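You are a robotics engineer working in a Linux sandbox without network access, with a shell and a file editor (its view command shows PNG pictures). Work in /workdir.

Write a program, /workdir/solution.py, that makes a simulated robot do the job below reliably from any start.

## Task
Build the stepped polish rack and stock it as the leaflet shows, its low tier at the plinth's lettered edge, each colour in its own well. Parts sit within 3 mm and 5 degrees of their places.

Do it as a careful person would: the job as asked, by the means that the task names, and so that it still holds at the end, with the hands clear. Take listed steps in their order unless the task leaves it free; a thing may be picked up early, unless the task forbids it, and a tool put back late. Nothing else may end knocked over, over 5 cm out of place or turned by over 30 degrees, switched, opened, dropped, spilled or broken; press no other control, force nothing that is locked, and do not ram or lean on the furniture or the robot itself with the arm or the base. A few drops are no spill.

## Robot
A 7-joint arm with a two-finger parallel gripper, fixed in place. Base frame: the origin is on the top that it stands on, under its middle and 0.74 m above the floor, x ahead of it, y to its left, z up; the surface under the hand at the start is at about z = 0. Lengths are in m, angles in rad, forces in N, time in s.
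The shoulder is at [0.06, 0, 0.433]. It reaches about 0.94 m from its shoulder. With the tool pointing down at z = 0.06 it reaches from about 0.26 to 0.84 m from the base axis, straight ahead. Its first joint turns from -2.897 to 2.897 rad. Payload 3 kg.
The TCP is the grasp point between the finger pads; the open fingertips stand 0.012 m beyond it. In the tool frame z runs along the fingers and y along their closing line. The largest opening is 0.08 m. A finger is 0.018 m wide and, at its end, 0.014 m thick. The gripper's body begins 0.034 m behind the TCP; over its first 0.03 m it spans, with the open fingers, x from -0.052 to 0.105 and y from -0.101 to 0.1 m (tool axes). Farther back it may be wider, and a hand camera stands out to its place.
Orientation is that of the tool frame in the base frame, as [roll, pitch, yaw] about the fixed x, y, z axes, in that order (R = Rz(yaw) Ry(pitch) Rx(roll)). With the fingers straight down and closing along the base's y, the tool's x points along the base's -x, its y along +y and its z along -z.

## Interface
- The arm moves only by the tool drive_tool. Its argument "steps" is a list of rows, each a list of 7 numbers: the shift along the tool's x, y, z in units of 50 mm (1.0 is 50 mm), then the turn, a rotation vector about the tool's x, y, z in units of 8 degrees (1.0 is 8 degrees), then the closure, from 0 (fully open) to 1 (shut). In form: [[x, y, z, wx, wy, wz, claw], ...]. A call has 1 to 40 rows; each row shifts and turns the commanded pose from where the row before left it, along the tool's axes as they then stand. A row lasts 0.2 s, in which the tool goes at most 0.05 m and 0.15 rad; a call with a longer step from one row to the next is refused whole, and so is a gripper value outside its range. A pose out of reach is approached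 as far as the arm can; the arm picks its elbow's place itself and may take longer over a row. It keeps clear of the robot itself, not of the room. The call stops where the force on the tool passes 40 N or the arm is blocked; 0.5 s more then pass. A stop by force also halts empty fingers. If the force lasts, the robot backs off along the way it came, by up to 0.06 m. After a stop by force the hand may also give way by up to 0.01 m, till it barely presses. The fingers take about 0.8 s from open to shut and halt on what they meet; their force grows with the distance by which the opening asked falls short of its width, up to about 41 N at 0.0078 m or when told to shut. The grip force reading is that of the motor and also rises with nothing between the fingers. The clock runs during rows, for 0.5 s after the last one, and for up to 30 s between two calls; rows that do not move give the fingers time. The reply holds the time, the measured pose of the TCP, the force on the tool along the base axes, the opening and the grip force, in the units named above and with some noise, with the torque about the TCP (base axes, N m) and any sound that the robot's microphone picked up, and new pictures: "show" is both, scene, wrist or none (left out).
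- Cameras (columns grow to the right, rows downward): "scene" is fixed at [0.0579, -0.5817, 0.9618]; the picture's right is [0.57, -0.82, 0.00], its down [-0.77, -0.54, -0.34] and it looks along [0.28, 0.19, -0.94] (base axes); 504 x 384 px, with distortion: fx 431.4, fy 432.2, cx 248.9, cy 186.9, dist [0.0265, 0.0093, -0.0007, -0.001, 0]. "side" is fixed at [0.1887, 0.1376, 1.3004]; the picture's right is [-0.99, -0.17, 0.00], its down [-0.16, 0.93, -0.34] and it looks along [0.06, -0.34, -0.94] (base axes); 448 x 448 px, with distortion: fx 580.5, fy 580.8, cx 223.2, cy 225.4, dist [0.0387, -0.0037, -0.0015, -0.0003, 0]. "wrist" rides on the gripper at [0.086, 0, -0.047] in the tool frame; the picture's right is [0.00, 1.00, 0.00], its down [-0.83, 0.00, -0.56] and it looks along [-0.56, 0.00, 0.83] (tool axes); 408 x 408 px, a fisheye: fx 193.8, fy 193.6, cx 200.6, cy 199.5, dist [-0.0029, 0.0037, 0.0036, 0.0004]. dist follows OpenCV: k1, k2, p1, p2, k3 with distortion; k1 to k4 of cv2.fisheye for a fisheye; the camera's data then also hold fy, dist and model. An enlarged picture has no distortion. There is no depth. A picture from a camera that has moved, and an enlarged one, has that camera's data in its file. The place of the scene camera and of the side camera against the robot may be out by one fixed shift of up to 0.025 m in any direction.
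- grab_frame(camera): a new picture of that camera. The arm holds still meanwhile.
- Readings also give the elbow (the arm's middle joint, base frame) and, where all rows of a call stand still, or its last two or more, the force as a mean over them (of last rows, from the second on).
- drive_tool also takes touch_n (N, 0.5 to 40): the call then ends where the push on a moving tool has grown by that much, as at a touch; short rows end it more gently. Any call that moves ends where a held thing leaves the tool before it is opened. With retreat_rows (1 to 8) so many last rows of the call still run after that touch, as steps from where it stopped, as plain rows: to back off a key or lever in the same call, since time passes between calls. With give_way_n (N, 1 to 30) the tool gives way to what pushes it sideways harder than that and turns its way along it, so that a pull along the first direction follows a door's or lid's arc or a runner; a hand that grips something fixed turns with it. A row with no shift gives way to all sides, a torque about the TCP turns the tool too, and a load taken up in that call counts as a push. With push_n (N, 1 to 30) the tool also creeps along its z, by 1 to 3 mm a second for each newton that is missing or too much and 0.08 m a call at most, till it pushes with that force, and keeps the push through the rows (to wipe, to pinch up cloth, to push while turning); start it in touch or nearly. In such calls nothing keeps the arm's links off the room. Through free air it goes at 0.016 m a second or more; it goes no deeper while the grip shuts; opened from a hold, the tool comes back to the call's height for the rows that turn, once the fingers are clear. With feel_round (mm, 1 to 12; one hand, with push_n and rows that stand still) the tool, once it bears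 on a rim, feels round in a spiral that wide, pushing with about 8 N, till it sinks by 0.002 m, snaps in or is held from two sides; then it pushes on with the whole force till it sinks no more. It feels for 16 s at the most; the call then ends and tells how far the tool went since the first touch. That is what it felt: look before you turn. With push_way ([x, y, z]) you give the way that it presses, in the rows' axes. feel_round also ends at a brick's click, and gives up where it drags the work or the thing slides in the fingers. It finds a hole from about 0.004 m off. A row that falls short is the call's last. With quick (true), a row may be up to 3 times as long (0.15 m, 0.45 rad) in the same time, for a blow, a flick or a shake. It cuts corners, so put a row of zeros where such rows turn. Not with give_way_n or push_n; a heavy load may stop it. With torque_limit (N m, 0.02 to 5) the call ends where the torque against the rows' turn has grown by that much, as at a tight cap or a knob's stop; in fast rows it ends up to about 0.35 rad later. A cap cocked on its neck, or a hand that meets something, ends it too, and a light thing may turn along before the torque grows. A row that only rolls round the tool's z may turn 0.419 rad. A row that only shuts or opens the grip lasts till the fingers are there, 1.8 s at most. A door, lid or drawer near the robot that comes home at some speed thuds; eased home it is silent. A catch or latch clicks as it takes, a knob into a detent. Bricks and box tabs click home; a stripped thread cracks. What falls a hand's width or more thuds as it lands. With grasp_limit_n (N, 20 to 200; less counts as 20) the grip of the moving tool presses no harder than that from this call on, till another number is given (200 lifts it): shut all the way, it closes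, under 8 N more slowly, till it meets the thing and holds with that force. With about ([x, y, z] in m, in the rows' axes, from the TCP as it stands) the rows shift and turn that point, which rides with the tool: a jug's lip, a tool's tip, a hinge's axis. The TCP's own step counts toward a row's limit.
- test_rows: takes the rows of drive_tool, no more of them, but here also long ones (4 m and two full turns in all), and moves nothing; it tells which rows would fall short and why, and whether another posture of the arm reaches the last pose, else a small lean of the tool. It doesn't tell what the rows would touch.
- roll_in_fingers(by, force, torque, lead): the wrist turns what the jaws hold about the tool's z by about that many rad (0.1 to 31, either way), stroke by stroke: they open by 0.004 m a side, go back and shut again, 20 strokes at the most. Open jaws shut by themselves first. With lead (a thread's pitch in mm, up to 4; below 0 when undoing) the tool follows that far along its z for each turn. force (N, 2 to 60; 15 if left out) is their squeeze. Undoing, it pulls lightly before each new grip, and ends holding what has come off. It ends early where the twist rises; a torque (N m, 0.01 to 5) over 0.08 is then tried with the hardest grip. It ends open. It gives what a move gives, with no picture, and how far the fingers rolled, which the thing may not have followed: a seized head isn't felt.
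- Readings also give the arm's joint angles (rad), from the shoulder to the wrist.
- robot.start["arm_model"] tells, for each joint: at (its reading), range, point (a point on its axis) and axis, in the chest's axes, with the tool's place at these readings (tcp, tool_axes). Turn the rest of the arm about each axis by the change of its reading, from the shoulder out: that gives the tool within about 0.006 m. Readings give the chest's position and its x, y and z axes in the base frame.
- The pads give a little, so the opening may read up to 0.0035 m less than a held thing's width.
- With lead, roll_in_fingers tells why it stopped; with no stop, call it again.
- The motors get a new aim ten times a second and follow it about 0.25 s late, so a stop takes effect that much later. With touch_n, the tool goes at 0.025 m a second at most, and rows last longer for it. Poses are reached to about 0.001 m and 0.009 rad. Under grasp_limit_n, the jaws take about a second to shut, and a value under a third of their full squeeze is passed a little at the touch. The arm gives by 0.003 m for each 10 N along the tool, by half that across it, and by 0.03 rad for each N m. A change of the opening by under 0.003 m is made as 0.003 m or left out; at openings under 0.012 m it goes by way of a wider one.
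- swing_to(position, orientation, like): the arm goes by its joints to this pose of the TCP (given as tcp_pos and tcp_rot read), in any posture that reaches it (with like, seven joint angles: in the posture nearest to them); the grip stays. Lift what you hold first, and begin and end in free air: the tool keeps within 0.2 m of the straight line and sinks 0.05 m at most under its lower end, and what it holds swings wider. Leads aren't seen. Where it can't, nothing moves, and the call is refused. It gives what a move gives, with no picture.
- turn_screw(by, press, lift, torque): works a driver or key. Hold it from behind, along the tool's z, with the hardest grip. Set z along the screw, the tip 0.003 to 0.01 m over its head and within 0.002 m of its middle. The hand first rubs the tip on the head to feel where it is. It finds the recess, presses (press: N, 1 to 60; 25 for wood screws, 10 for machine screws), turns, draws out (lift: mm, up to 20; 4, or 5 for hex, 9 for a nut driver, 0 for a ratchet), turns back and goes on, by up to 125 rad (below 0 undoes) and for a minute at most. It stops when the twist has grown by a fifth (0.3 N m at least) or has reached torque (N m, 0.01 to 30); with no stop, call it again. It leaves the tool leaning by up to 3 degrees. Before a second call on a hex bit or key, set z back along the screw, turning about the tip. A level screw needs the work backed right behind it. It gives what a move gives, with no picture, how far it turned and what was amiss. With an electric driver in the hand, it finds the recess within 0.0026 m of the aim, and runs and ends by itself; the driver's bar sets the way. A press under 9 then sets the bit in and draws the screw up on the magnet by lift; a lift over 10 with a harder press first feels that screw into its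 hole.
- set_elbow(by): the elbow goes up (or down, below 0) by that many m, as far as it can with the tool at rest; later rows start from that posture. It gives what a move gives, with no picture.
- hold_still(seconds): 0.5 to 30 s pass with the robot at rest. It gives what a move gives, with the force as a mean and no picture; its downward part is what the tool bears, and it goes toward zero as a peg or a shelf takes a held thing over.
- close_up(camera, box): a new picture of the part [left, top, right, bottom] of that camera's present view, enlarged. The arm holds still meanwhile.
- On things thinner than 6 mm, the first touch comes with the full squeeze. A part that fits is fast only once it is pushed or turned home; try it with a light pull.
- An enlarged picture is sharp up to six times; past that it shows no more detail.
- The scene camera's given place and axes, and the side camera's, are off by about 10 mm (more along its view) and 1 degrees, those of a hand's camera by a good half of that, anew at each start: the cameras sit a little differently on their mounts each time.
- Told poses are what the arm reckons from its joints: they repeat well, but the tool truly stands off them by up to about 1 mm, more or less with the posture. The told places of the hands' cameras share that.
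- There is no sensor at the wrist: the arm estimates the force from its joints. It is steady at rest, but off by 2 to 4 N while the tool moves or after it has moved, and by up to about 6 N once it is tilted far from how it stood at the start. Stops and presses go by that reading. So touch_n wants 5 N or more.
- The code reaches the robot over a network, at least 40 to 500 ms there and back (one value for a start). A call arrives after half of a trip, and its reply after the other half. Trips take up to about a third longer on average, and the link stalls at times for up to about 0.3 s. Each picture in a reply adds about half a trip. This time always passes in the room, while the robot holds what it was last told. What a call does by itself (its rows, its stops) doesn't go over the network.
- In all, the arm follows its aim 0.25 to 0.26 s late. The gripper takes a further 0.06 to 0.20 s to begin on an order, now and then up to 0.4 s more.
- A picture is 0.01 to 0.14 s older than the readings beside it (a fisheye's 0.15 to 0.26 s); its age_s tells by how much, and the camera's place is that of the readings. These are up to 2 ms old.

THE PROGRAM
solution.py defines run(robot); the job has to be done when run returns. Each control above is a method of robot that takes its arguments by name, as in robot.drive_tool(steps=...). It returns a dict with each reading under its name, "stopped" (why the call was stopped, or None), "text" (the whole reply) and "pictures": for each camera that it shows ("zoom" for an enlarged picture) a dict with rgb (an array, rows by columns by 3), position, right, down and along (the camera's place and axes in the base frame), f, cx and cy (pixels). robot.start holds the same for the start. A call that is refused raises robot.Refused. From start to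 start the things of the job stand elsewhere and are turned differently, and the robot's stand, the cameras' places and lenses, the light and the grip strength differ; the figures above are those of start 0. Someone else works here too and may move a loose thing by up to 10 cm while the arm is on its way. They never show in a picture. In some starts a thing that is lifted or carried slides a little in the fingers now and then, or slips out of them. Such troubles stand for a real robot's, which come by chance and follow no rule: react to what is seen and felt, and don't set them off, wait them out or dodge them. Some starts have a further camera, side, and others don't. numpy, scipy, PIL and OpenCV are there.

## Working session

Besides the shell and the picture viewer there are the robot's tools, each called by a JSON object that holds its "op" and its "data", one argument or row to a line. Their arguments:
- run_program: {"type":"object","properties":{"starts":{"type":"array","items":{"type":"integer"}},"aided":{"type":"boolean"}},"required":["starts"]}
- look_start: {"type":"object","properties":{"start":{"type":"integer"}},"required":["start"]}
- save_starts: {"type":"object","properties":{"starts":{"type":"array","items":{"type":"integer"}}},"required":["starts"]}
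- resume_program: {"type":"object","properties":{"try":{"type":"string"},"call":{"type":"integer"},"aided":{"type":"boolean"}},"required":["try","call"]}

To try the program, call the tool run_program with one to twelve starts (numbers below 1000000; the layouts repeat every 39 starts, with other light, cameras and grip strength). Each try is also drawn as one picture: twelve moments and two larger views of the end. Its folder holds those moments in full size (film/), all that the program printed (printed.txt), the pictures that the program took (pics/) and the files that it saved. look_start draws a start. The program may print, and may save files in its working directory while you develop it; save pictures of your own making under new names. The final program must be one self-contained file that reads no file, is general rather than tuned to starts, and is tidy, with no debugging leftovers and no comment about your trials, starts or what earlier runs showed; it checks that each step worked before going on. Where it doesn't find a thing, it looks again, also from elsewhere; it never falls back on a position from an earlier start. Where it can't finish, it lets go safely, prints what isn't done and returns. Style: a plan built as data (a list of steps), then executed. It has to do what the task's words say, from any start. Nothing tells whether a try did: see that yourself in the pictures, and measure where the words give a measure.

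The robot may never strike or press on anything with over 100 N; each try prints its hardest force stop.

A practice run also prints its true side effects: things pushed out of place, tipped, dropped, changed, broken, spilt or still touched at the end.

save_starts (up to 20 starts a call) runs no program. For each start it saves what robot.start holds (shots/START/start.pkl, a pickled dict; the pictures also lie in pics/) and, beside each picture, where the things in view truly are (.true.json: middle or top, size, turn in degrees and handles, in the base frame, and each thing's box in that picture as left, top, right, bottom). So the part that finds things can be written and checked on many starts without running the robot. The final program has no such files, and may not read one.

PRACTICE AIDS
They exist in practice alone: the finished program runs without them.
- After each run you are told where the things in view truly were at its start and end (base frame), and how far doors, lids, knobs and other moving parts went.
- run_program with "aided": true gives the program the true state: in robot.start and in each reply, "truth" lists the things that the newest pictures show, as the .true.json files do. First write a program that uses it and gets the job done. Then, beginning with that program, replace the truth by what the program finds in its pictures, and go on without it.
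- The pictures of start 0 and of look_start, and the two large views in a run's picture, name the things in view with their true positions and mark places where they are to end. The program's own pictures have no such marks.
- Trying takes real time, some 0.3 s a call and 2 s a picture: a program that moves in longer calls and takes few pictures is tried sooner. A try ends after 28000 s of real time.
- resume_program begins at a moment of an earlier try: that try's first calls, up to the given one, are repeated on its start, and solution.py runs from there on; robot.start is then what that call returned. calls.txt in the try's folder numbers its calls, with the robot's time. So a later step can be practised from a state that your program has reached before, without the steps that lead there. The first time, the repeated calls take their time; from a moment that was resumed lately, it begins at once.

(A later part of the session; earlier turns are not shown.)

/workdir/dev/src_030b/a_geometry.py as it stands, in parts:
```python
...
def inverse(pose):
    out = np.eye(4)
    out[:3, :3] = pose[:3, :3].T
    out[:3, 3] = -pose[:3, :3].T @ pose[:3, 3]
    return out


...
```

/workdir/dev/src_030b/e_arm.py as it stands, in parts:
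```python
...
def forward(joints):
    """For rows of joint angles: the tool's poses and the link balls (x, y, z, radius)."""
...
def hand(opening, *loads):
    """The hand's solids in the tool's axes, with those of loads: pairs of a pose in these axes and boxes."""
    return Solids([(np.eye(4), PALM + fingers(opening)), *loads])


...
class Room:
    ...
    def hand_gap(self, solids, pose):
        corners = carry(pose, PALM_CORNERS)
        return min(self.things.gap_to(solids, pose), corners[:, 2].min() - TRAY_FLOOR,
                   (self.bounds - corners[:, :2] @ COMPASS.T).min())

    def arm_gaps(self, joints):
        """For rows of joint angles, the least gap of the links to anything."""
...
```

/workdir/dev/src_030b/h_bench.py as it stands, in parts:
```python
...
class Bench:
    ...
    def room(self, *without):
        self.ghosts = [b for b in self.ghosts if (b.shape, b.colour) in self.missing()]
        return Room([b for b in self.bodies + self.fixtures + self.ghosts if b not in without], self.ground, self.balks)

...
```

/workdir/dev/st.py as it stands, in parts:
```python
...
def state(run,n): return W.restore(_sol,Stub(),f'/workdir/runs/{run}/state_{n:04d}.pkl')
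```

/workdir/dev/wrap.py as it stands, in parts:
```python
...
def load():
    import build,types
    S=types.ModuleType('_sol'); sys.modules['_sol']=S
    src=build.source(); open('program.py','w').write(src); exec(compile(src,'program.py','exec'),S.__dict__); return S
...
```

```bash
cd /workdir && cat src/j_scout*; cat dev/wrap.py
```

```text
# ---------------------------------------------------------------- getting about and looking round

def lettering(plinth, sign, view):
    """How much more upright strokes show in the middle of one of the plinth's long faces than beside it."""
    xs, zs = np.arange(-0.04, 0.04, 0.2 * MM), np.arange(0.005, 0.0145, 0.5 * MM)
    points = carry(plinth.pose, np.stack(np.meshgrid(xs, [sign * PLINTH_Y], zs), -1)[0])
    face = np.log(view.colours(view.pixels(points)).mean(2) + 8)
    strokes = (ndimage.gaussian_filter(face, (1.5, 2)) - ndimage.gaussian_filter(face, (10, 2))) ** 2
    seen = view.sees(points.reshape(-1, 3)).reshape(face.shape).all(1)
    middle, beside = seen & (np.abs(xs) < 0.012), seen & (np.abs(xs) > 0.022)
    return math.sqrt(strokes[middle].mean() / strokes[beside].mean()) if min(middle.sum(), beside.sum()) > 40 else None


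class Scout:
    """Takes the hand and its camera about the work place, and keeps the bench's picture of it true."""

    def __init__(self, robot):
        self.arm, self.bench = Arm(robot), Bench()
        self.bench.ground.append(self.arm.pose[:3, 3])
        self.bench.balks = self.arm.balks
        self.grasp = None
        self.bearings = itertools.cycle(np.array([90, 90, 55, 125]) * DEG)

    def solids(self):
        loads = [(inverse(self.grasp.pose), self.bench.held.shape.solids)] if self.bench.held else []
        return hand(self.arm.opening, *loads)

    def look(self, points=(), field=0.07):
        """Pictures of the surroundings, in which a held part counts as a screen."""
        held = self.bench.held
        return [view.screened(view.tool @ inverse(self.grasp.pose), held.shape) if held else view for view in self.arm.look(points, field)]

    def travel(self, pose, joints):
        arm = self.arm
        try:
            up, stops, down = passage(self.bench.room(), self.solids(), arm.goal, arm.joints, pose, joints)
            arm.move(*up)
            for stop in stops[:-1]:
                arm.swing(stop)
            arm.swing(stops[-1], down[0])
            arm.move(*down, stride=0.015)
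        except Hindrance:
            self.bench.balks.append(pose)
            raise

    def look_from(self, poses, points=(), field=0.07):
        """Pictures from the best of the tool's poses (cost, pose) that the arm can get to."""
        for _ in range(3):
            spot = easiest(self.bench.room(), self.solids(), poses, self.arm.joints)
            if spot is None:
                break
            try:
                self.travel(*spot)
                return self.look(points, field)
            except Hindrance as hindrance:
                print(f"another viewpoint is needed: {hindrance}")
        return []

    def overlook(self, place):
        """Takes the camera high over a place, or as near to that as the arm comes with ease, and looks down."""
        azimuth, radius = math.atan2(*(place - SHOULDER)[1::-1]), np.linalg.norm((place - SHOULDER)[:2])
        poses = [(15 * abs(out - radius) + abs(swerve), aim(SHOULDER * (1, 1, 0) + out * heading(azimuth + swerve) + 0.32 * EZ, azimuth + math.pi, 20 * DEG))
                 for out in (0.33, 0.38, 0.44, 0.51, 0.58) for swerve in (0, 0.25, -0.25)]
        return self.look_from(poses)

    def peer(self, target, eyes, points=(), field=0.07, screens=()):
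        """Looks at a target from the best of the eyes (cost, place) that the camera can get to."""
        return self.look_from(viewpoints(target, eyes, screens), points, field)

    def circle_round(self, place, height, count, points=(), field=0.07):
        """Looks at a place from that many sides, other ones each time, from about that height or more."""
        views = []
        for azimuth in np.arange(count) * 2 * math.pi / count + math.atan2(*(place - SHOULDER)[1::-1]) + next(self.bearings):
            eyes = [(12 * up + abs(swerve) + 20 * (0.08 - out), place * (1, 1, 0) + out * heading(azimuth + swerve) + (height + up) * EZ)
                    for up in (0, 0.05, 0.11) for swerve in (0, 0.6, -0.6) for out in (0.08, 0.04)]
            views += self.peer(place, eyes, points, field)
        if not views:
            raise Hindrance("the camera gets no view of the place")
        return views

    # ---- the first look round

    def survey(self):
        bench, views, visited = self.bench, [], []
        place, bench.fixtures = bench.ground[0], [UNSEEN]
        while place is not None:
            visited.append(place)
            for view in self.overlook(place):
                views.append(view)
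                bench.keep_landmarks()
                bench.add_landmarks(view)
                bench.calibrate(views, self.arm.mount, (12, 12, 8, 6, 4, 3, 2, 1.5, 1))
                bench.discover(views, np.mean(visited, 0), 0.62)
                bench.ground += [b.place for b in bench.bodies if b.shape in (PLINTH, TIER)]
            place = self.next_outlook(visited)
        if not bench.all_of(PLINTH):
            raise Absence("the plinth is not to be seen")
        bench.fixtures = []
        return views

    def next_outlook(self, visited):
        def remoteness(place):
            return min(np.linalg.norm((place - other)[:2]) for other in visited)

        places = [b.place for b in self.bench.bodies if b.shape is not LEAFLET]
        for group in ([PLINTH], [TIER, SIDE], [RAIL, BOTTLE]):
            known = [b.place for b in self.bench.bodies if b.shape in group]
            if known and remoteness(np.median(known, 0)) > 0.12 and len(visited) < 6:
                self.bench.ground.append(np.median(known, 0))
                return np.median(known, 0)
        if self.bench.missing():
            fan = [SHOULDER * (1, 1, 0) + radius * heading(azimuth * DEG) for radius in (0.33, 0.5) for azimuth in range(-105, 106, 15)]
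            fan = [p for p in fan if remoteness(p) > 0.15 and min(np.linalg.norm((p - q)[:2]) for q in places + visited[:1]) < 0.2]
            return min(fan, key=remoteness, default=None) if len(visited) < 9 else None
        return None

    def find_front(self, views):
        """Turns the plinth's axes so that its lettered face is the front."""
        bench = self.bench
        plinth = bench.all_of(PLINTH)[0]
        marks = {}
        for sign in (-1, 1):
            face = carry(plinth.pose, (0, sign * PLINTH_Y, PLINTH_TOP / 2))
            eyes = [(cost + abs(x) * 5, carry(plinth.pose, (x, sign * (PLINTH_Y + out), up))) for x in (0, -0.06, 0.06)
                    for cost, out, up in ((0, 0.09, 0.17), (0.3, 0.11, 0.22), (0.6, 0.06, 0.16), (1.2, 0.06, 0.21), (2, 0.04, 0.16))]
            near = self.peer(face, eyes, [face], 0.09, [b for b in bench.bodies if b is not plinth])
            if near:
                views += near
                bench.calibrate(views, self.arm.mount, (6, 4, 3, 2, 1.5, 1, 0.7))
                marks[sign] = lettering(plinth, sign, views[-1])
        say("lettering", marks, plinth.support, "missing", [(s.name, c) for s, c in bench.missing()])
        votes = sum(sign * math.log(mark / 1.8) for sign, mark in marks.items() if mark)
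        if abs(votes) < 0.2 or plinth.support < 0.5:
            bench.loose = []
            raise Trouble("the plinth's lettering cannot be made out")
        if votes > 0:
            plinth.pose = plinth.pose @ turn(EZ * math.pi)
        bench.keep_landmarks()
        bench.discover(views, plinth.place, 0.62)
        bench.loose.remove(plinth)
        bench.built["plinth"] = plinth
        bench.ground += [point for b in bench.bodies if b.shape is not LEAFLET for point in carry(b.pose, b.shape.corners)]

    # ---- finding things again

    def search_rack(self):
        bench = self.bench
        views = self.circle_round(bench.built["plinth"].place, 0.38, 3)
        bench.find_rack(views)
        if bench.rack_lost:
            raise Absence("the rack is not to be seen")
        bench.review(views)

    def search(self, step):
        """Looks for a step's part round its last place, however it may lie there, and then everywhere."""
        bench, sort = self.bench, step.sort
        fellows = [b for b in bench.loose + bench.vacated if b.shape is sort[0]] or [bench.built["plinth"]]
        place = bench.last_seen.get(sort, np.mean([b.place for b in fellows], 0)) * (1, 1, 0.5)
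        top = max([0.12] + [carry(b.pose, b.shape.corners)[:, 2].max() for b in bench.built.values()])
        views = self.circle_round(place, top + 0.14, 3)
        if np.linalg.norm((place - bench.built["plinth"].place)[:2]) < 0.2:
            bench.find_rack(views)
            if self.note_seated(step, views):
                return
        bench.review(views)
        bench.discover(views, place, 0.3, sure=0.6)
        if sort in bench.missing():
            guesses = bench.half_seated(step, views) + bench.rummage(views, place, 0.13, sort)
            self.examine(sorted(guesses, key=lambda body: -body.merit), views)
        if sort in bench.missing():
            known = np.array([b.place for b in bench.bodies + bench.vacated if b.shape is not LEAFLET])
            for spot in (known[known[:, 1].argmin()], bench.built["plinth"].place, known[known[:, 1].argmax()]):
                views += self.overlook(spot)
            bench.review(views)
            bench.discover(views, place, 0.62)
        if sort in bench.missing():
            self.examine(bench.rummage(views, place, 0.3, sort), views)
        if sort in bench.missing():
            raise Absence("the part is not to be seen")

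    def examine(self, guesses, views):
        """Takes a closer look at the likeliest guesses, and admits the first that stands it."""
        bench = self.bench
        for _ in range(2):
            say("   guesses", [(np.round(b.place * 1000), round(b.support, 2), round(b.evidence)) for b in guesses[:6]])
            if not guesses or guesses[0].support < 0.35:
                return
            place, shape = guesses[0].place, guesses[0].shape
            alike = [b for b in guesses if np.linalg.norm(b.place - place) < 0.04]
            guesses = [b for b in guesses if b not in alike]
            bench.fixtures.append(alike[0])
            try:
                near = self.circle_round(place, place[2] + 0.16, 2, [place], 2.2 * np.abs(shape.corners - shape.middle).max())
            finally:
                bench.fixtures.remove(alike[0])
            near, far = ([view.unexplained(bench.bodies) for view in group] for group in (near, views))
            for body in alike[:8]:
                fit([upright(body, 4, 8)], far + near, bench.bodies, (4, 2.5, 1.5, 1, 0.7))
                judge(body, near, bench.bodies + [body])
                body.views = tuple(near)
            best = max(alike[:8], key=lambda body: body.merit)
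            say("   examined", best.place * 1000, best.pose[2, :3], "%.2f %.0f" % (best.support, best.evidence))
            bench.admit(best, views + near, 0.45)
            if best in bench.loose:
                return

    def inspect(self):
        """Looks the rack over from its front, and strikes off those of its uppermost parts that are not in their seats."""
        bench, views = self.bench, []
        rack = bench.built["plinth"].pose
        for x in (-0.05, 0.05):
            eyes = [(cost, carry(rack, (x, y, z))) for cost, y, z in ((0, -0.13, 0.27), (0.5, -0.09, 0.29), (1.5, -0.03, 0.31), (3, 0.05, 0.33))]
            views += self.peer(carry(rack, (0, 0, 0.1)), eyes, [carry(rack, (x, 0, 0.11))], 0.15)
        bench.find_rack(views)
        done = [step for step in PLAN if step.name in bench.built]
        for step in done:
            if not any(step.name in other.hosts for other in done) and not self.note_seated(step, views):
                place = bench.built[step.name].place
                if not self.note_seated(step, self.circle_round(place, place[2] + 0.19, 2, [place], 0.16)):
                    bench.lose(bench.built[step.name])
        bench.shaken = False

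    def note_seated(self, step, views):
        """Counts a step as done if the views show its part in its seat; gives the part as they show it."""
        part = None if self.bench.rack_lost else self.bench.seated(step, views)
        if part:
            self.bench.built[step.name] = Body(part.shape, self.bench.seat(step), part.colour)
        return part
"""dev only: logging around the built program"""
import sys,time,traceback,pickle,os; sys.path.insert(0,'/workdir/dev')
import builtins,numpy as np,cv2,re
def pack(b): return (b.shape.name,b.colour,b.pose.copy())
def make(S,after=None,drops=None):
    log=open('log.txt','w')
    def say(*a): print(*a,file=log,flush=True)
    np.set_printoptions(precision=2,suppress=True,linewidth=220)
    def both(*a): say('PRINT',*a); print(*a)
    S.print=both; S.say=say
    CALLS=[]; TILT={}
    class R:
        def __init__(s,r): s._r=r; s.start=r.start; s.Refused=r.Refused; s.n=0; s.truth=None; s.clock=0; s.last=r.start
        def __getattr__(s,name):
            def call(**kw):
                s.n+=1
                try: r=getattr(s._r,name)(**kw)
                except s.Refused as e: s.n-=1; say('   #%d %s REFUSED %s from %s to %s'%(s.n,name,str(e)[:200],list(s.last['joint angles']),np.round(kw.get('like',[]),3).tolist())); raise
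                if 'tcp_pos' in r: CALLS.append((s.n,name,{k:r[k] for k in ('clock','tcp_pos','tcp_rot','force','joint angles','gripper_width','stopped')}))
                if 'truth' in r:
                    s.truth=r['truth']; T=s.truth['things'] if isinstance(s.truth,dict) else s.truth
                    for t in T or []:
                        z=round(t['centre'][2]*1000)
                        for h in (63,98,133):
                            if t['name']=='guard rail' and abs(z-h)<=1 and t['tilt']<10 and TILT.get(h)!=t['tilt']: TILT[h]=t['tilt']; say('   #%d TILT of rail at %d: %s'%(s.n,h,t['tilt']))
                s.clock=r.get('clock',s.clock)
                if 'tcp_pos' in r: s.last=r
                if name=='swing_to' and np.abs(np.array(r['joint angles'])-kw['like'])[[1,3,4,5,6]].max()>.12: say('   #%d swing ended off by'%s.n,np.array(r['joint angles'])-kw['like'])
                for p in r.get('pictures',{}).values(): p['n']=s.n
                snd=re.findall(r'(?im)^.*(?:sound|heard|click|thud).*$',r.get('text',''))
                if r.get('stopped') or snd: say('   #%d %s t=%.0f F=%s w=%s %s %s'%(s.n,name,s.clock,r.get('force'),r.get('gripper_width'),(r.get('stopped') or '')[:80]+' at %s'%r.get('tcp_pos'),snd))
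                return r
            return call
    init=S.View.__init__
    def vinit(self,picture,*a,**k): init(self,picture,*a,**k); self.n=picture.get('n',0)
    S.View.__init__=vinit
    fit=S.fit; FITS=[]
    def lfit(freedoms,views,scene=(),reaches=(4,2.5,1.5,1,0.7),mount=None):
        who=sys._getframe(1).f_code.co_name
        before=[pack(b) for f in freedoms for b in f.bodies]
        fit(freedoms,views,scene,reaches,mount)
        if who in('settle','add_landmarks') or (who=='fitted' and reaches[-1]>1): return
        say('   fit %s #%d:'%(who,views[-1].n),' | '.join('%s %s %s'%(f.bodies[0].shape.name,np.round(f.moved*1000,1),' '.join('%.2f'%b.support for b in f.bodies)) for f in freedoms[:1 if mount else 9]),('mount %s'%(S.offset(np.eye(4),mount.pose)*1000)) if mount else '')
        FITS.append(dict(who=who,views=[(v.n,v.pose,v.tool,v.screens,v.mount.pose) for v in views],before=before,after=[pack(b) for f in freedoms for b in f.bodies],scene=[pack(b) for b in scene]))
    S.fit=lfit
    def around(cls,name,f,post=None):
        if not hasattr(cls,name): return
        g=getattr(cls,name)
        def h(self,*a,**k):
            f and f(self,*a,**k); r=g(self,*a,**k); post and post(self,r,*a,**k); return r
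        setattr(cls,name,h)
    def ontake(job,kind,tr):
        g=tr.grasp.pose; say('  take #%d t=%.0f'%(job.arm.robot.n,job.arm.robot.clock),tr.part.shape.name,tr.part.colour,tr.part.place*1000,'w %.0f'%(tr.grasp.width*1000),'tool z',g[:3,2],'at',g[:3,3]*1000,'cost %.1f %.1f'%(tr.take.cost,tr.put.cost),tr.take.joints)
    def onattempt(job,step):
        b=job.bench; say('STEP',step.name,'#%d t=%.0f'%(job.arm.robot.n,job.arm.robot.clock))
        pickle.dump(dict(loose=[pack(x)+(x.astray,) for x in b.loose],built={k:pack(x) for k,x in b.built.items()},white=b.white,ground=b.ground,mount=job.arm.mount.pose,vacated=[pack(x) for x in b.vacated],fixtures=[pack(x) for x in b.fixtures],goal=job.arm.goal,claw=job.arm.claw,last_seen={(k[0].name,k[1]):v for k,v in b.last_seen.items()}),open('state_%04d.pkl'%job.arm.robot.n,'wb'))
    def aftergrip(job,r,*a,**k):
        first=getattr(job,'_g0',None)
        say('   grip slid',S.offset(first,job.grasp.pose)*1000,'w %.1f'%(job.arm.opening*1000),'sup %.2f'%job.bench.held.support)
    def ontook(job,r,kind,tr): job._g0=tr.grasp.pose.copy(); say('   took w %.1f F %s'%(job.arm.opening*1000,job.arm.robot.last.get('gripper_force')))
    around(S.Job,'take',ontake,ontook); around(S.Job,'attempt',onattempt); around(S.Job,'measure_grip',None,aftergrip)
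    around(S.Job,'lower',None,lambda job,r,*a,**k:say('   lowered: short %.1f'%(r*1000),job.arm.robot.last.get('force')))
    note=S.Arm._note; SHORT=[]
    def lnote(arm,reply,goal):
        try: return note(arm,reply,goal)
        finally:
            if goal is not None and not arm.stopped:
                g=S.gap(arm.pose,goal); SHORT.append(g)
                if g[0]>.001 or g[1]>.01: say('   #%d off goal by %.1f mm %.3f rad'%(arm.robot.n,g[0]*1000,g[1]),S.offset(goal,arm.pose)[:3]*1000,arm.joints)
    S.Arm._note=lnote
    def truth_of(job,step):
        name={'side':'stepped side','tier':'rack tier','rail':'guard rail','bottle':'gel polish'}[step.kind.shape.name]
        T=job.arm.robot.truth; T=T['things'] if isinstance(T,dict) else T
        known=[b for b in job.bench.bodies if b.shape is step.kind.shape]
        for t in T or []:
            if t['name']==name:
                d=min([np.linalg.norm(b.place-t['centre']) for b in known]+[1])
                if d>.004 or t['tilt']>3: say('   TRUTH',name,np.array(t['centre'])*1000,'yaw',t['yaw'],'tilt',t['tilt'],t['foot_top_z'],'nearest known %.0f mm'%(d*1000))
    search=S.Job.search
    def lsearch(job,step):
        try: search(job,step)
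        finally: truth_of(job,step)
    S.Job.search=lsearch
    around(S.Job,'straighten',lambda job,r:say('   STRAIGHTEN'))
    if drops:
        rng=np.random.default_rng(int(time.time()*1000)%2**31+os.getpid()); insert=S.Job.insert; seen=set()
        def dropping(job,step,leg):
            if step.name not in seen and rng.random()<drops.get(step.name,drops[step.kind.shape.name]):
                seen.add(step.name); arm=job.arm; u=rng.uniform(-.15,1.25); end=S.along(leg.way,leg.pose@job.grasp.pose)[-1]
                if u>1: job.travel(end,leg.joints)
                elif u>0:
                    here,stops,there=S.passage(job.bench.room(),job.solids(),arm.goal,arm.joints,end,leg.joints)
                    arm.move(here); arm.swing(arm.joints+u*(stops[0]-arm.joints))
                say('INJECT drop of',step.name,'u %.2f'%u,arm.pose[:3,3]*1000,'#%d'%arm.robot.n)
                v=rng.normal(0,.25,2) if 0<u<1 else np.zeros(2); o=1-(job.grasp.width+.008)/.08
                arm.robot.drive_tool(steps=[[v[0],v[1],0,0,0,0,o]]*2+[[-v[0],-v[1],0,0,0,0,o]]*2)
                arm._note(arm.robot.drive_tool(steps=[[0]*6+[1]]),None)
            seen.add(step.name)
            return insert(job,step,leg)
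        S.Job.insert=dropping
    def run(robot):
        t=time.time(); r=R(robot)
        try: (after or S.run)(r)
        except BaseException: say(traceback.format_exc()); print('EXC',traceback.format_exc()[-200:])
        pickle.dump(FITS,open('fits.pkl','wb'))
        import resource; say('goal errors (50, 90, 99 %)',np.percentile(np.array(SHORT or [(0,0)])*1000,[50,90,99],axis=0).T.tolist()); pickle.dump(CALLS,open('calls.pkl','wb')); say('real %.0f s, cpu %.0f, rss %.0f MB, clock %.0f, calls %d'%(time.time()-t,time.process_time(),resource.getrusage(0).ru_maxrss/1e3,r.clock,r.n))
    return run,say
def load():
    import build,types
    S=types.ModuleType('_sol'); sys.modules['_sol']=S
    src=build.source(); open('program.py','w').write(src); exec(compile(src,'program.py','exec'),S.__dict__); return S
def restore(S,robot,path):
    """a Job in the state saved at the beginning of an attempt"""
    d=pickle.load(open(path,'rb')); SH={s.name:s for s in (S.PLINTH,S.SIDE,S.TIER,S.RAIL,S.BOTTLE,S.LEAFLET,S.SIDE.holder,S.RAIL.holder)}; SH['holder']=S.SIDE.holder; SH['unseen']=S.UNSEEN.shape
    B=lambda t:S.Body(SH[t[0]],t[2],t[1],astray=len(t)>3 and t[3])
    job=S.Job(robot); b=job.bench
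    b.loose=[B(t) for t in d['loose']]; b.built={k:B(t) for k,t in d['built'].items()}; b.vacated=[B(t) for t in d['vacated']]; b.fixtures=[B(t) for t in d['fixtures']]
    b.white,b.ground=d['white'],d['ground']; b.last_seen={(SH[k[0]],k[1]):v for k,v in d['last_seen'].items()}
    job.arm.mount.pose,job.arm.goal,job.arm.claw=d['mount'],d['goal'],d['claw']
    return job
```

```bash
cd /workdir && grep -n -E "#39[5-9]|#40[0-9]|#41[0-9]|#42[0-9]" runs/031_start101/log.txt | cut -c1-200 | head -80; sed -n '395,425p' runs/031_start101/calls.txt | cut -c1-220
```

```text
424:   #395 off goal by 1.1 mm 0.002 rad [-0.86 -0.52  0.49] [ 0.23  0.09 -0.42  2.91  1.27  0.32  0.54]
425:   #396 off goal by 1.1 mm 0.002 rad [-0.9  -0.3   0.58] [ 0.23  0.09 -0.42  2.91  1.27  0.32  0.54]
426:   fit fit_rack #397: plinth [ 0.2 -0.1  0.5  0.1  0.   2.1] 0.58 0.37 0.30 0.66 0.89 0.93 
428:   fit measure_rack #397: tier [-0.  -0.2  0.1 -0.1 -0.1 -0. ] 0.66 
429:   fit seated #397: bottle [-0.9  0.3 -0.1 -1.8 16.7  2.2] 0.72 
431:STEP yellow bottle #397 t=655
432:  take #397 t=655 bottle yellow [ 255.57 -330.05   42.19] w 15 tool z [ 0.26 -0.   -0.97] at [ 0.  0. 57.] cost 0.4 2.9 [-0.93  0.34 -0.09  2.61  0.71  0.41  0.43]
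433:   #398 off goal by 1.4 mm 0.001 rad [-1.28 -0.28 -0.36] [ 0.15 -0.13 -0.46  2.94  0.66  0.36  1.04]
434:   fit refitted #403: bottle [ -1.2  -2.1   0.3   0.7   0.7 -32. ] 0.48 
435:   fit refitted #403: bottle [ 0.2  0.3  0.2 -0.5 -0.8 59.9] 0.85 
437:   fit refitted #402: bottle [0. 0. 0. 0. 0. 0.] 0.00 
438:   fit refitted #402: bottle [0. 0. 0. 0. 0. 0.] 0.00 
440:   fit refitted #402: bottle [-0.3  0.2 -0.  -0.  -0.  -2. ] 0.38 
441:   fit refitted #402: bottle [-0.1  0.4 -0.1 -0.1 -0.  -4.6] 0.60 
443:   fit refitted #402: bottle [-0.7  2.  -0.1 -0.   0.   0.1] 0.36 
444:   fit refitted #402: bottle [ 0.1 -0.1 -0.   0.1 -0.   2.6] 0.66 
446:   fit refitted #402: bottle [-1.8 -3.7  0.1  0.1 -0.   2.1] 0.53 
447:   fit refitted #402: bottle [-1.2  0.8 -0.  -0.  -0.  -3.6] 0.49 
449:   fit refitted #402: bottle [ 1.6 -1.3  0.1  0.2 -0.1 21.6] 0.63 
450:   fit refitted #402: bottle [  0.    0.1  -0.1  -0.2   0.1 -19. ] 0.77 
453:   #413 TILT of rail at 63: 9
454:   #413 off goal by 1.8 mm 0.010 rad [-0.91 -0.15 -1.55] [-0.07  0.03 -0.04  3.01  1.48  0.25  0.39]
455:   fit fitted #418: bottle [ 3.8  0.  -3.3 -5.5 -5.5 -1.5] 0.34 
456:   fit fitted #418: bottle [ -1.5   0.2   3.3   1.1 -13.5   0.2] 0.25 
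457:   fit fitted #418: bottle [-3.8  0.5  4.1  1.8 -8.4  0.7] 0.23 
458:   fit fitted #418: bottle [ -1.3   0.3   2.4   2.4 -27.9   0.8] 0.24 
459:   fit fitted #418: bottle [  5.5   0.7  -4.2 -11.9  18.6  -3.7] 0.36 
460:   fit fitted #418: bottle [  6.9   0.4  -8.6 -13.   13.7  -4.1] 0.31 
461:   fit fitted #418: bottle [-0.8 -0.4 -1.5  3.1 -8.6  1. ] 0.29 
462:   fit fitted #418: bottle [ -5.8  -2.1   4.8   9.2 -25.6   3.9] 0.28 
463:   fit fitted #418: bottle [ 1.  -0.1  1.3 -0.5  4.5 -0.4] 0.29 
464:   fit fitted #418: bottle [  1.8  -0.3  -0.5  -0.8 -15.   -0.2] 0.35 
465:   fit fitted #418: bottle [-0.  -0.2  0.7 -2.7 -5.5 -1.1] 0.26 
466:   fit fitted #418: bottle [ 4.  -0.2 -4.7 -5.1 11.7 -2.3] 0.29 
467:   fit fitted #418: bottle [ -1.7   0.1   1.1  -5.5 -19.6  -0.9] 0.28 
468:   fit fitted #418: bottle [-2.4  0.4 -1.1 -1.4 -9.7 -0.2] 0.28 
469:   fit fitted #418: bottle [ 1.9  1.1  1.4 -6.3  3.8 -1.6] 0.29 
470:   fit fitted #418: bottle [  5.    0.9  -1.2 -15.4  12.4  -3.9] 0.29 
471:   fit fitted #418: bottle [  4.7   0.9  -4.1 -15.1  15.1  -3.9] 0.29 
472:   fit fitted #418: bottle [ 10.2   0.3 -10.8 -11.4  35.9  -3.2] 0.43 
473:   fit fitted #418: bottle [ 4.2 -0.1 -3.6 -3.4  3.3 -1.5] 0.35 
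474:   fit fitted #418: bottle [-0.9  0.5  0.9 -2.  -7.8 -0.8] 0.32 
475:   fit fitted #418: bottle [ -4.3   0.3   4.2   2.2 -19.2   0.8] 0.26 
476:   fit fitted #418: bottle [-0.7 -2.   0.4 13.1 -1.5  6.3] 0.28 
477:   fit fitted #418: bottle [-3.  -1.4  1.4  9.4  9.6  4.1] 0.33 
478:   fit fitted #418: bottle [ 1.7 -0.2  1.3 -1.6 -1.9 -0.9] 0.31 
479:   fit fitted #418: bottle [ 6.   0.4 -4.1 -8.1 10.9 -1.2] 0.20 
480:   fit fitted #418: bottle [ 5.   2.  -3.9 -7.4 15.  -1. ] 0.22 
481:   fit fitted #418: bottle [  7.    1.3  -1.3 -16.3  18.   -2.7] 0.26 
482:   fit fitted #418: bottle [  6.    0.5  -3.  -13.3  14.4  -2. ] 0.33 
483:   fit fitted #418: bottle [  7.7   0.2  -5.6 -21.2  28.3  -3.6] 0.40 
484:   fit fitted #418: bottle [ 11.5  -0.1 -11.  -29.6  38.5  -6.2] 0.70 
485:   fit fitted #418: bottle [ 2.7 -0.1 -3.  -4.4  7.7 -2.3] 0.23 
486:   fit fitted #418: bottle [ 6.2  0.1 -4.3 -5.4 32.6 -2.8] 0.38 
487:   fit fitted #418: bottle [ 3.6 -0.1 -0.6 -5.1 -2.3 -2.7] 0.38 
488:   fit fitted #418: bottle [-0.  -0.4 -1.2 -5.  14.4 -2.7] 0.38 
489:   fit fitted #418: bottle [ -0.4  -0.2  -0.4   1.5 -10.2   0.7] 0.30 
490:   fit fitted #418: bottle [ 3.  -0.2  0.2  4.3  9.5  2.3] 0.35 
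491:   fit fitted #418: bottle [ 4.5  1.3 -3.4 -4.4  4.6  0.1] 0.29 
492:   fit fitted #418: bottle [ 4.3  1.4 -2.5 -6.4  6.8 -0.1] 0.30 
493:   fit fitted #418: bottle [  5.2   0.5  -0.5 -24.9  12.3  -2. ] 0.46 
494:   fit fitted #418: bottle [  6.3   0.2  -5.1 -26.6  19.1  -2.1] 0.49 
495:   fit fitted #418: bottle [  8.1   0.   -4.  -27.6  30.3  -3.5] 0.72 
496:   fit fitted #418: bottle [  9.   -0.2  -9.5 -28.4  34.3  -3.7] 0.74 
497:   fit fitted #418: bottle [-2.2 -0.1  2.1  0.3 -8.4  0.1] 0.27 
498:   fit fitted #418: bottle [ -4.9   0.5   4.1   1.6 -28.9   0.2] 0.22 
499:   fit fitted #418: bottle [ 0.5 -2.5  3.2  6.4  3.5  3.8] 0.25 
500:   fit fitted #418: bottle [  0.5   0.8   1.1 -13.   18.7  -3.5] 0.31 
501:   fit fitted #418: bottle [ 0.5  0.  -0.3 -5.3 -5.4 -1.4] 0.32 
503:   fit fit_rack #418: plinth [ 0.5 -0.1  0.8  0.2  0.2  1.2] 0.74 0.63 0.43 0.16 0.97 0.90 
504:   fit fit_rack #418: plinth [-0.  -0.1  0.9  0.2  0.2  1.2] 0.73 0.50 0.42 0.17 0.96 0.87 
506:   fit measure_rack #418: tier [-0.6 -0.5  0.1  0.1  0.4  4.9] 0.22 
507:   #419 off goal by 2.0 mm 0.010 rad [ 0.71 -0.82  1.73] [-0.09  0.25 -0.04  2.88  1.75  0.28  0.08]
508:   #420 drive_tool t=689 F=[0.6, 0.7, 0.3] w=0.0139 stopped in row 5: the force on the tool changed by as much as was asked; the com at [0.2937, -0.0624, 0.1046] []
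510:   #421 off goal by 1.1 mm 0.007 rad [-0.73 -0.37  0.77] [-0.08  0.04 -0.04  3.    1.49  0.26  0.37]
511:   #422 off goal by 1.2 mm 0.006 rad [-0.82 -0.33  0.75] [-0.08  0.04 -0.04  3.    1.49  0.26  0.37]
512:   fit fitted #425: bottle [ 2.1 -0.6 -1.1  2.   5.7  0.6] 0.32 
513:   fit fitted #425: bottle [ 2.5 -0.6 -3.8  2.4  8.3  0.6] 0.30 
514:   fit fitted #425: bottle [-5.6 -2.1  6.   5.3 -9.   1.3] 0.33 
515:   fit fitted #425: bottle [-4.8 -2.   1.5  6.4 -4.   1.6] 0.32 
395 653.4 s drive_tool
396 654.6 s hold_still
397 654.7 s grab_frame
398 658.7 s drive_tool
399 661.3 s swing_to
400 662.2 s drive_tool
401 663.3 s hold_still
402 663.5 s grab_frame
403 663.7 s close_up
404 665.2 s drive_tool
405 666.9 s drive_tool
406 668.3 s drive_tool
407 669.5 s drive_tool
408 671.0 s drive_tool
409 672.0 s drive_tool
410 673.9 s drive_tool
411 675.8 s swing_to
412 677.3 s swing_to
413 678.6 s swing_to
414 679.5 s drive_tool
415 680.7 s hold_still
416 680.9 s grab_frame
417 681.2 s close_up
418 681.4 s close_up
419 687.5 s drive_tool
420 689.1 s drive_tool
421 691.2 s drive_tool
422 692.3 s hold_still
423 692.5 s grab_frame
424 692.7 s close_up
425 692.9 s close_up
```

```bash
cd /workdir && python3 -c "
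import pickle,numpy as np
np.set_printoptions(precision=3,suppress=True,linewidth=200)
C=pickle.load(open('runs/031_start101/calls.pkl','rb'))
for n,name,d in C:
    if 404<=n<=422: print(n,name,d['clock'],np.array(d['tcp_pos'])*1000,np.degrees(d['tcp_rot']),d['force'],np.array(d['joint angles']),d['gripper_width'])
"; ls runs/031_start101/pics | grep -E "^4(0|1)" ; cat dev/t48.py; cat dev/t76.py; cat dev/lab.py dev/st.py
```

```text
404 drive_tool 665.2 [ 256.  -329.5   97. ] [-179.909  -14.897   61.077] [-0.6, 0.6, -0.6] [-0.969  0.429 -0.042  2.566  0.74   0.367  0.346] 0.0254
405 drive_tool 666.9 [ 255.5 -330.3   72.5] [-179.966  -14.897   61.077] [0.2, 0.4, -1.5] [-1.002  0.513  0.     2.527  0.796  0.321  0.29 ] 0.0254
406 drive_tool 668.3 [ 255.4 -330.2   65.6] [-179.966  -14.897   61.077] [-0.3, 1.1, -0.4] [-1.012  0.538  0.01   2.515  0.81   0.309  0.274] 0.0254
407 drive_tool 669.5 [ 255.5 -330.2   65.6] [-179.966  -14.897   61.077] [-0.3, 1.1, -0.4] [-1.012  0.538  0.012  2.515  0.81   0.307  0.274] 0.0143
408 drive_tool 671.0 [ 255.1 -330.2   84. ] [-179.909  -14.897   61.02 ] [-0.4, 0.5, -1.8] [-0.983  0.473 -0.023  2.545  0.773  0.344  0.314] 0.0143
409 drive_tool 672.0 [ 255.7 -329.2  124.2] [-179.909  -14.897   61.077] [1.2, 1.8, -0.7] [-0.923  0.337 -0.098  2.602  0.672  0.421  0.412] 0.0139
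410 drive_tool 673.9 [ 255.2 -329.5  174.2] [-179.909  -14.897   61.077] [-0.8, 3.1, -1.8] [-0.874  0.168 -0.18   2.651  0.518  0.522  0.546] 0.0139
411 swing_to 675.8 [ 466.2 -246.6  307.5] [151.49  -15.814  68.297] [-0.6, 2.9, -1.2] [-0.286 -0.094 -0.229  2.625  1.152  0.316  0.438] 0.0139
412 swing_to 677.3 [378.   14.  211.4] [171.2   -25.497  95.913] [-0.4, 3.1, -0.2] [-0.033 -0.127  0.007  2.918  1.117  0.515  0.442] 0.0139
413 swing_to 678.6 [294.9 -61.1 152.8] [179.508 -15.126  67.208] [1.0, -1.3, 5.1] [-0.073  0.028 -0.04   3.007  1.482  0.251  0.387] 0.0139
414 drive_tool 679.5 [295.8 -60.3 150.9] [-179.508  -14.897   67.093] [1.7, -1.4, 4.1] [-0.073  0.037 -0.042  3.005  1.442  0.255  0.428] 0.0139
415 hold_still 680.7 [295.5 -59.5 150.7] [-179.508  -14.782   67.38 ] [0.4, -1.0, 4.5] [-0.072  0.038 -0.038  3.005  1.443  0.253  0.422] 0.0139
419 drive_tool 687.5 [292.8 -61.9 112. ] [-179.164  -15.413   67.666] [0.1, 2.5, -1.2] [-0.089  0.251 -0.045  2.885  1.749  0.279  0.079] 0.0139
420 drive_tool 689.1 [293.7 -62.4 104.6] [-179.278  -15.47    67.724] [0.6, 0.7, 0.3] [-0.087  0.29  -0.052  2.862  1.799  0.286  0.019] 0.0139
421 drive_tool 691.2 [295.  -60.3 150.6] [179.794 -15.298  67.494] [0.9, 0.0, -0.9] [-0.077  0.038 -0.04   3.002  1.489  0.258  0.372] 0.0139
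422 hold_still 692.3 [295.  -60.4 150.6] [179.794 -15.298  67.38 ] [0.8, 0.0, -0.7] [-0.077  0.038 -0.04   3.002  1.489  0.258  0.372] 0.0139
404_wrist.json
404_wrist.png
405_zoom.json
405_zoom.png
416_wrist.json
416_wrist.png
417_zoom.json
417_zoom.png
418_zoom.json
418_zoom.png
"""t48.py RUN:STATE ... : replan offline from a saved state"""
from t11 import *
import st
for a in sys.argv[1:]:
    run,n=a.split(':'); B=st.state(run,int(n)).bench
    step=[s for s in PLAN if s.name not in B.built][0]
    for b in B.loose:
        if b.astray and b.shape is TIER and b.pose[2,2]<0 and 'start24' not in run: b.pose=b.pose@TIER.settings[2]
    simulate(a,True,B,[step])
from t11 import *
import pickle
room,so,a,qa,b,qb=pickle.load(open(sys.argv[1],'rb'))
outward=unit((b[:3,3]-SHOULDER)*(1,1,0)); print(b[:3,3]*1000,qb,outward)
for rise in (.005,.01,.015):
  for ang in (0,.03,.06,.1,.15):
    for piv in (.04,.06):
        plumb=shift(z=rise)@b; pivot=shift(*plumb[:3,3]-piv*EZ); h=pivot@turn(np.cross(EZ,outward)*ang)@inverse(pivot)@plumb
        f=follow(qb,between(b,h,.02)); P=postures(h); 
        print(rise,ang,piv,None if f is None else (f[-1],round(room.gap_along(f,so)*1000,1)),'hand %.1f'%(room.hand_gap(so,h)*1000),'min q4 any',len(P) and P[:,3].min().round(3))
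import sys; sys.path.insert(0,'/workdir/dev')
import build,os; build.load(os.environ.get('UPTO','z'))
from _sol import *; import _sol; _sol.say=print if os.environ.get("SAY") else (lambda *a:None)
from util import loadpic,glob,save,truth; from mont import mont
np.set_printoptions(precision=2,suppress=True,linewidth=200)
def views_of(run,mount,opening=.08):
    fs=[f for f in sorted(glob.glob(f'/workdir/runs/{run}/pics/*.png')) if '000_' not in f]
    return [View(loadpic(f),opening,mount) for f in fs]
def true_bodies(s):
    out=[]
    for t in truth(s):
        sh={'rack plinth':PLINTH,'stepped side':SIDE,'rack tier':TIER,'guard rail':RAIL,'gel polish':BOTTLE}[t['name']]
        if t['tilt']>20: continue
        out.append(Body(sh,level(*t['centre'][:2],t['foot_top_z'][0],t['yaw']*DEG)))
    return out
def draw(v,bodies,scene,k=2):
    im=cv2.resize(v.rgb,None,fx=k,fy=k,interpolation=cv2.INTER_CUBIC)
    for b in bodies:
        e=trace(v,b,scene,1*MM)
        if e is None: continue
        for a,m,c,s in zip(e['at'],e['miss'],e['clear'],e['scale']):
            ok=c>0.15 and abs(m)<max(.0003,.5/s)
            cv2.circle(im,tuple(int(x) for x in ((a+.5)*k-.5)*16),14,(0,255,0) if ok else (255,0,255),-1,cv2.LINE_AA,4)
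    return im[:,:,::-1]
from lab import *
import pickle,wrap as W,_sol
class Stub:
    Refused=Exception
    start=dict(tcp_pos=[.4,0,.3],tcp_rot=[3.14,0,3.14],gripper_width=.08,stopped=None,**{'joint angles':[0,0,0,2.5,0,.6,0]})
def state(run,n): return W.restore(_sol,Stub(),f'/workdir/runs/{run}/state_{n:04d}.pkl')
```

```bash
cd /workdir && cat > dev/t77.py <<'E'
from t11 import *
import st,pickle
job=st.state('031_start101',397); B=job.bench
C={n:d for n,_,d in pickle.load(open('/workdir/runs/031_start101/calls.pkl','rb'))}
part=[b for b in B.loose if b.colour=='yellow'][0]
B.loose.remove(part); room=B.room()
g=[g for g in BOTTLES.grasps][1]
so=hand(.0139,(inverse(g.pose),BOTTLE.solids))
for a,b in ((410,411),(411,412),(412,413)):
    qa,qb=np.array(C[a]['joint angles']),np.array(C[b]['joint angles'])
    print(a,b)
    for u in np.linspace(0,1,11):
        q=qa+u*(qb-qa); T=forward(q)[0][0]
        print('  %.1f'%u,T[:3,3]*1000,'hand %.1f'%(room.hand_gap(so,T)*1000),'arm %.1f'%(room.arm_gaps(q)[0]*1000), 'foot', (inverse(B.built['plinth'].pose)@T@inverse(g.pose))[:3,3]*1000)
print(B.built['plinth'].pose)
E
cd dev && OMP_NUM_THREADS=1 python3 t77.py; cd ..; cat dev/mont.py; rm -f view/a.png; python3 -c "
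import cv2,numpy as np
ims=[cv2.resize(cv2.imread('runs/031_start101/pics/%s.png'%n),(600,600)) for n in ('416_wrist','417_zoom')]
cv2.imwrite('view/a.png',np.hstack(ims))"
```

```text
410 411
  0.0 [ 255.14 -330.13  174.25] hand 41.1 arm 101.4 foot [-19.86 219.22 116.74]
  0.1 [ 279.49 -329.75  186.18] hand 50.0 arm 90.9 foot [-45.03 210.43 128.75]
  0.2 [ 303.52 -327.47  198.6 ] hand 50.0 arm 81.4 foot [-69.2  199.8  141.41]
  0.3 [ 327.08 -323.32  211.46] hand 50.0 arm 72.9 foot [-92.2  187.43 154.65]
  0.4 [ 350.   -317.32  224.69] hand 50.0 arm 65.4 foot [-113.85  173.39  168.38]
  0.5 [ 372.12 -309.53  238.2 ] hand 50.0 arm 59.0 foot [-134.02  157.79  182.54]
  0.6 [ 393.3  -300.02  251.93] hand 50.0 arm 53.6 foot [-152.57  140.76  197.02]
  0.7 [ 413.41 -288.87  265.8 ] hand 50.0 arm 49.3 foot [-169.39  122.44  211.73]
  0.8 [ 432.31 -276.16  279.72] hand 50.0 arm 46.0 foot [-184.38  102.95  226.58]
  0.9 [ 449.92 -262.01  293.62] hand 50.0 arm 42.5 foot [-197.47   82.46  241.48]
  1.0 [ 466.13 -246.52  307.43] hand 50.0 arm 31.5 foot [-208.6    61.1   256.32]
411 412
  0.0 [ 466.13 -246.52  307.43] hand 50.0 arm 31.5 foot [-208.6    61.1   256.32]
  0.1 [ 466.97 -216.37  295.83] hand 50.0 arm 38.9 foot [-196.07   30.62  243.91]
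  0.2 [ 465.45 -186.66  284.63] hand 50.0 arm 39.0 foot [-181.32    1.63  231.98]
  0.3 [ 461.63 -157.58  273.85] hand 50.0 arm 38.6 foot [-164.5   -25.68  220.52]
  0.4 [ 455.57 -129.3   263.49] hand 50.0 arm 39.2 foot [-145.76  -51.18  209.56]
  0.5 [ 447.37 -102.    253.56] hand 50.0 arm 40.7 foot [-125.27  -74.71  199.11]
  0.6 [437.12 -75.85 244.08] hand 50.0 arm 43.1 foot [-103.21  -96.15  189.18]
  0.7 [424.92 -51.   235.06] hand 50.0 arm 46.4 foot [ -79.75 -115.39  179.78]
  0.8 [410.91 -27.6  226.51] hand 50.0 arm 50.6 foot [ -55.1  -132.33  170.93]
  0.9 [395.21  -5.79 218.44] hand 50.0 arm 55.6 foot [ -29.44 -146.91  162.64]
  1.0 [377.97  14.32 210.86] hand 50.0 arm 61.4 foot [  -2.99 -159.05  154.92]
412 413
  0.0 [377.97  14.32 210.86] hand 50.0 arm 61.4 foot [  -2.99 -159.05  154.92]
  0.1 [372.79   6.88 204.1 ] hand 50.0 arm 59.4 foot [  -1.29 -149.31  147.97]
  0.2 [366.93  -0.69 197.46] hand 50.0 arm 57.6 foot [   1.05 -139.08  141.14]
  0.3 [360.39  -8.35 190.98] hand 50.0 arm 56.1 foot [   4.07 -128.4   134.45]
  0.4 [353.16 -16.05 184.68] hand 43.6 arm 54.8 foot [   7.8  -117.33  127.95]
  0.5 [345.25 -23.76 178.6 ] hand 37.6 arm 53.7 foot [  12.25 -105.88  121.68]
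  0.6 [336.64 -31.44 172.77] hand 29.1 arm 56.3 foot [ 17.47 -94.12 115.68]
  0.7 [327.34 -39.04 167.24] hand 17.4 arm 61.6 foot [ 23.45 -82.09 109.99]
  0.8 [317.38 -46.51 162.04] hand 10.0 arm 55.2 foot [ 30.22 -69.85 104.67]
  0.9 [306.75 -53.83 157.21] hand 16.9 arm 46.7 foot [ 37.78 -57.44  99.76]
  1.0 [295.48 -60.95 152.78] hand 9.1 arm 38.0 foot [ 46.13 -44.91  95.29]
[[-0.92 -0.39 -0.    0.32]
 [ 0.39 -0.92  0.   -0.12]
 [-0.    0.    1.    0.  ]
 [ 0.    0.    0.    1.  ]]
import sys,cv2,numpy as np
def mont(files,out,cols,scale=1):
    ims=[cv2.imread(f) if isinstance(f,str) else f for f in files]
    h=max(i.shape[0] for i in ims); w=max(i.shape[1] for i in ims)
    rows=(len(ims)+cols-1)//cols
    M=np.zeros((rows*h,cols*w,3),np.uint8)
    for k,i in enumerate(ims):
        M[k//cols*h:k//cols*h+i.shape[0],k%cols*w:k%cols*w+i.shape[1]]=i
    if scale!=1: M=cv2.resize(M,None,fx=scale,fy=scale,interpolation=cv2.INTER_CUBIC if scale>1 else cv2.INTER_AREA)
    cv2.imwrite(out,M)
if __name__=='__main__':
    mont(sys.argv[4:],sys.argv[1],int(sys.argv[2]),float(sys.argv[3]))
```

View /workdir/view/a.png

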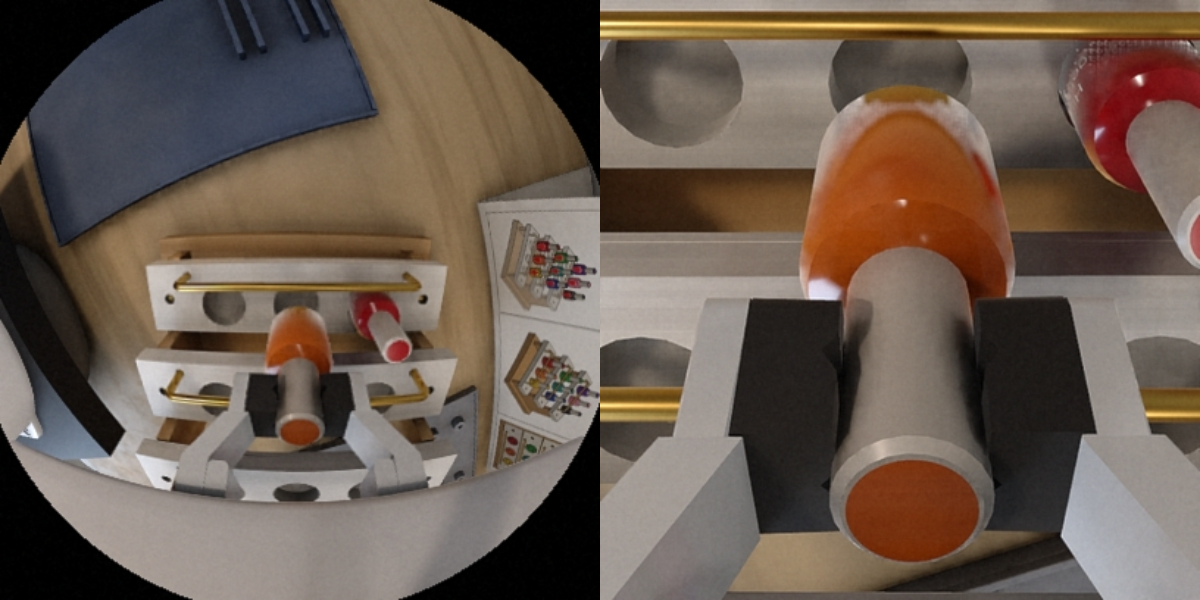

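```bash
cd /workdir && ls runs/031_start101/pics/*.png | xargs -n1 basename | sed -n '100,175p' | tr '\n' ' '; cat runs/031_start101/pics/416_wrist.json | head -40; grep -n REFUSED runs/031_start101/log.txt | cut -c1-200; cat dev/util.py | head -30
```

```text
347_wrist.png 348_zoom.png 357_wrist.png 360_wrist.png 363_wrist.png 367_wrist.png 368_zoom.png 371_wrist.png 372_zoom.png 377_wrist.png 378_zoom.png 394_wrist.png 395_zoom.png 404_wrist.png 405_zoom.png 416_wrist.png 417_zoom.png 418_zoom.png 423_wrist.png 424_zoom.png 430_wrist.png 435_wrist.png 436_zoom.png 450_wrist.png 451_zoom.png 452_zoom.png 457_wrist.png 458_zoom.png 459_zoom.png 463_wrist.png 464_zoom.png 467_wrist.png 468_zoom.png 473_wrist.png 474_zoom.png 477_wrist.png 478_zoom.png 479_zoom.png 483_wrist.png 484_zoom.png 487_wrist.png 488_zoom.png 492_wrist.png 493_zoom.png 496_wrist.png 497_zoom.png 507_wrist.png 508_zoom.png 517_wrist.png 518_zoom.png 521_wrist.png 524_wrist.png 528_wrist.png 532_wrist.png 533_zoom.png 547_wrist.png 548_zoom.png 560_wrist.png 561_zoom.png 571_wrist.png 572_zoom.png 576_wrist.png 577_zoom.png 580_wrist.png 581_zoom.png 586_wrist.png 587_zoom.png 590_wrist.png 591_zoom.png 595_wrist.png 596_zoom.png 599_wrist.png 600_zoom.png 604_wrist.png 605_zoom.png 608_wrist.png {"position": [0.3672, -0.0123, 0.2201], "right": [0.9233, -0.384, -0.0027], "down": [-0.3617, -0.872, 0.3299], "along": [-0.129, -0.3037, -0.944], "f": 193.8, "cx": 200.6, "cy": 199.5, "fy": 193.6, "dist": [-0.0029, 0.0037, 0.0036, 0.0004], "model": "fisheye", "age_s": 0.224}import numpy as np, cv2, json, pickle, glob, os
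np.set_printoptions(precision=4,suppress=True,linewidth=200)
def loadpic(path):
    d=json.load(open(path[:-4]+'.json'))
    d={k:(np.array(v,float) if isinstance(v,list) else v) for k,v in d.items()}
    d['rgb']=cv2.imread(path)[:,:,::-1].copy()
    return d
def start(s): return pickle.load(open(f'/workdir/shots/{s}/start.pkl','rb'))
def truth(s):
    T={}
    for f in glob.glob(f'/workdir/shots/{s%39}/pics/*.true.json'):
        for t in json.load(open(f))['things']: T[(t['name'],tuple(t['centre']))]=t
    return [T[k] for k in sorted(T)]
def proj(p,X):
    X=np.atleast_2d(X).astype(float)
    R=np.array([p['right'],p['down'],p['along']]); c=(X-p['position'])@R.T
    fy=p.get('fy',p['f']); m=p.get('model')
    if m=='fisheye':
        r=np.hypot(c[:,0],c[:,1])+1e-12; t=np.arctan2(r,c[:,2]); k=p['dist']
        td=t*(1+k[0]*t**2+k[1]*t**4+k[2]*t**6+k[3]*t**8); x,y=c[:,0]/r*td,c[:,1]/r*td
    else:
        x,y=c[:,0]/c[:,2],c[:,1]/c[:,2]
        if m=='radial':
            k=p['dist']; r2=x*x+y*y; g=1+k[0]*r2+k[1]*r2**2+k[4]*r2**3
            x,y=x*g+2*k[2]*x*y+k[3]*(r2+2*x*x),y*g+k[2]*(r2+2*y*y)+2*k[3]*x*y
    return np.c_[p['f']*x+p['cx'],fy*y+p['cy']]
def ray(p,uv):
    uv=np.atleast_2d(uv).astype(float)
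    fy=p.get('fy',p['f']); m=p.get('model')
    x=(uv[:,0]-p['cx'])/p['f']; y=(uv[:,1]-p['cy'])/fy
```

```bash
cd /workdir && rm -f view/a.png; python3 -c "
import cv2,numpy as np
ims=[cv2.resize(cv2.imread('runs/031_start101/pics/%s.png'%n),(500,500)) for n in ('430_wrist','450_wrist','451_zoom','452_zoom','457_wrist','463_wrist')]
cv2.imwrite('view/a.png',np.vstack([np.hstack(ims[:3]),np.hstack(ims[3:])]))"; cat runs/031_start101/pics/450_wrist.json
```

```text
{"position": [0.3231, 0.0056, 0.2187], "right": [0.9239, -0.3826, -0.0047], "down": [-0.3594, -0.872, 0.3324], "along": [-0.1312, -0.3055, -0.9431], "f": 193.8, "cx": 200.6, "cy": 199.5, "fy": 193.6, "dist": [-0.0029, 0.0037, 0.0036, 0.0004], "model": "fisheye", "age_s": 0.219}
```

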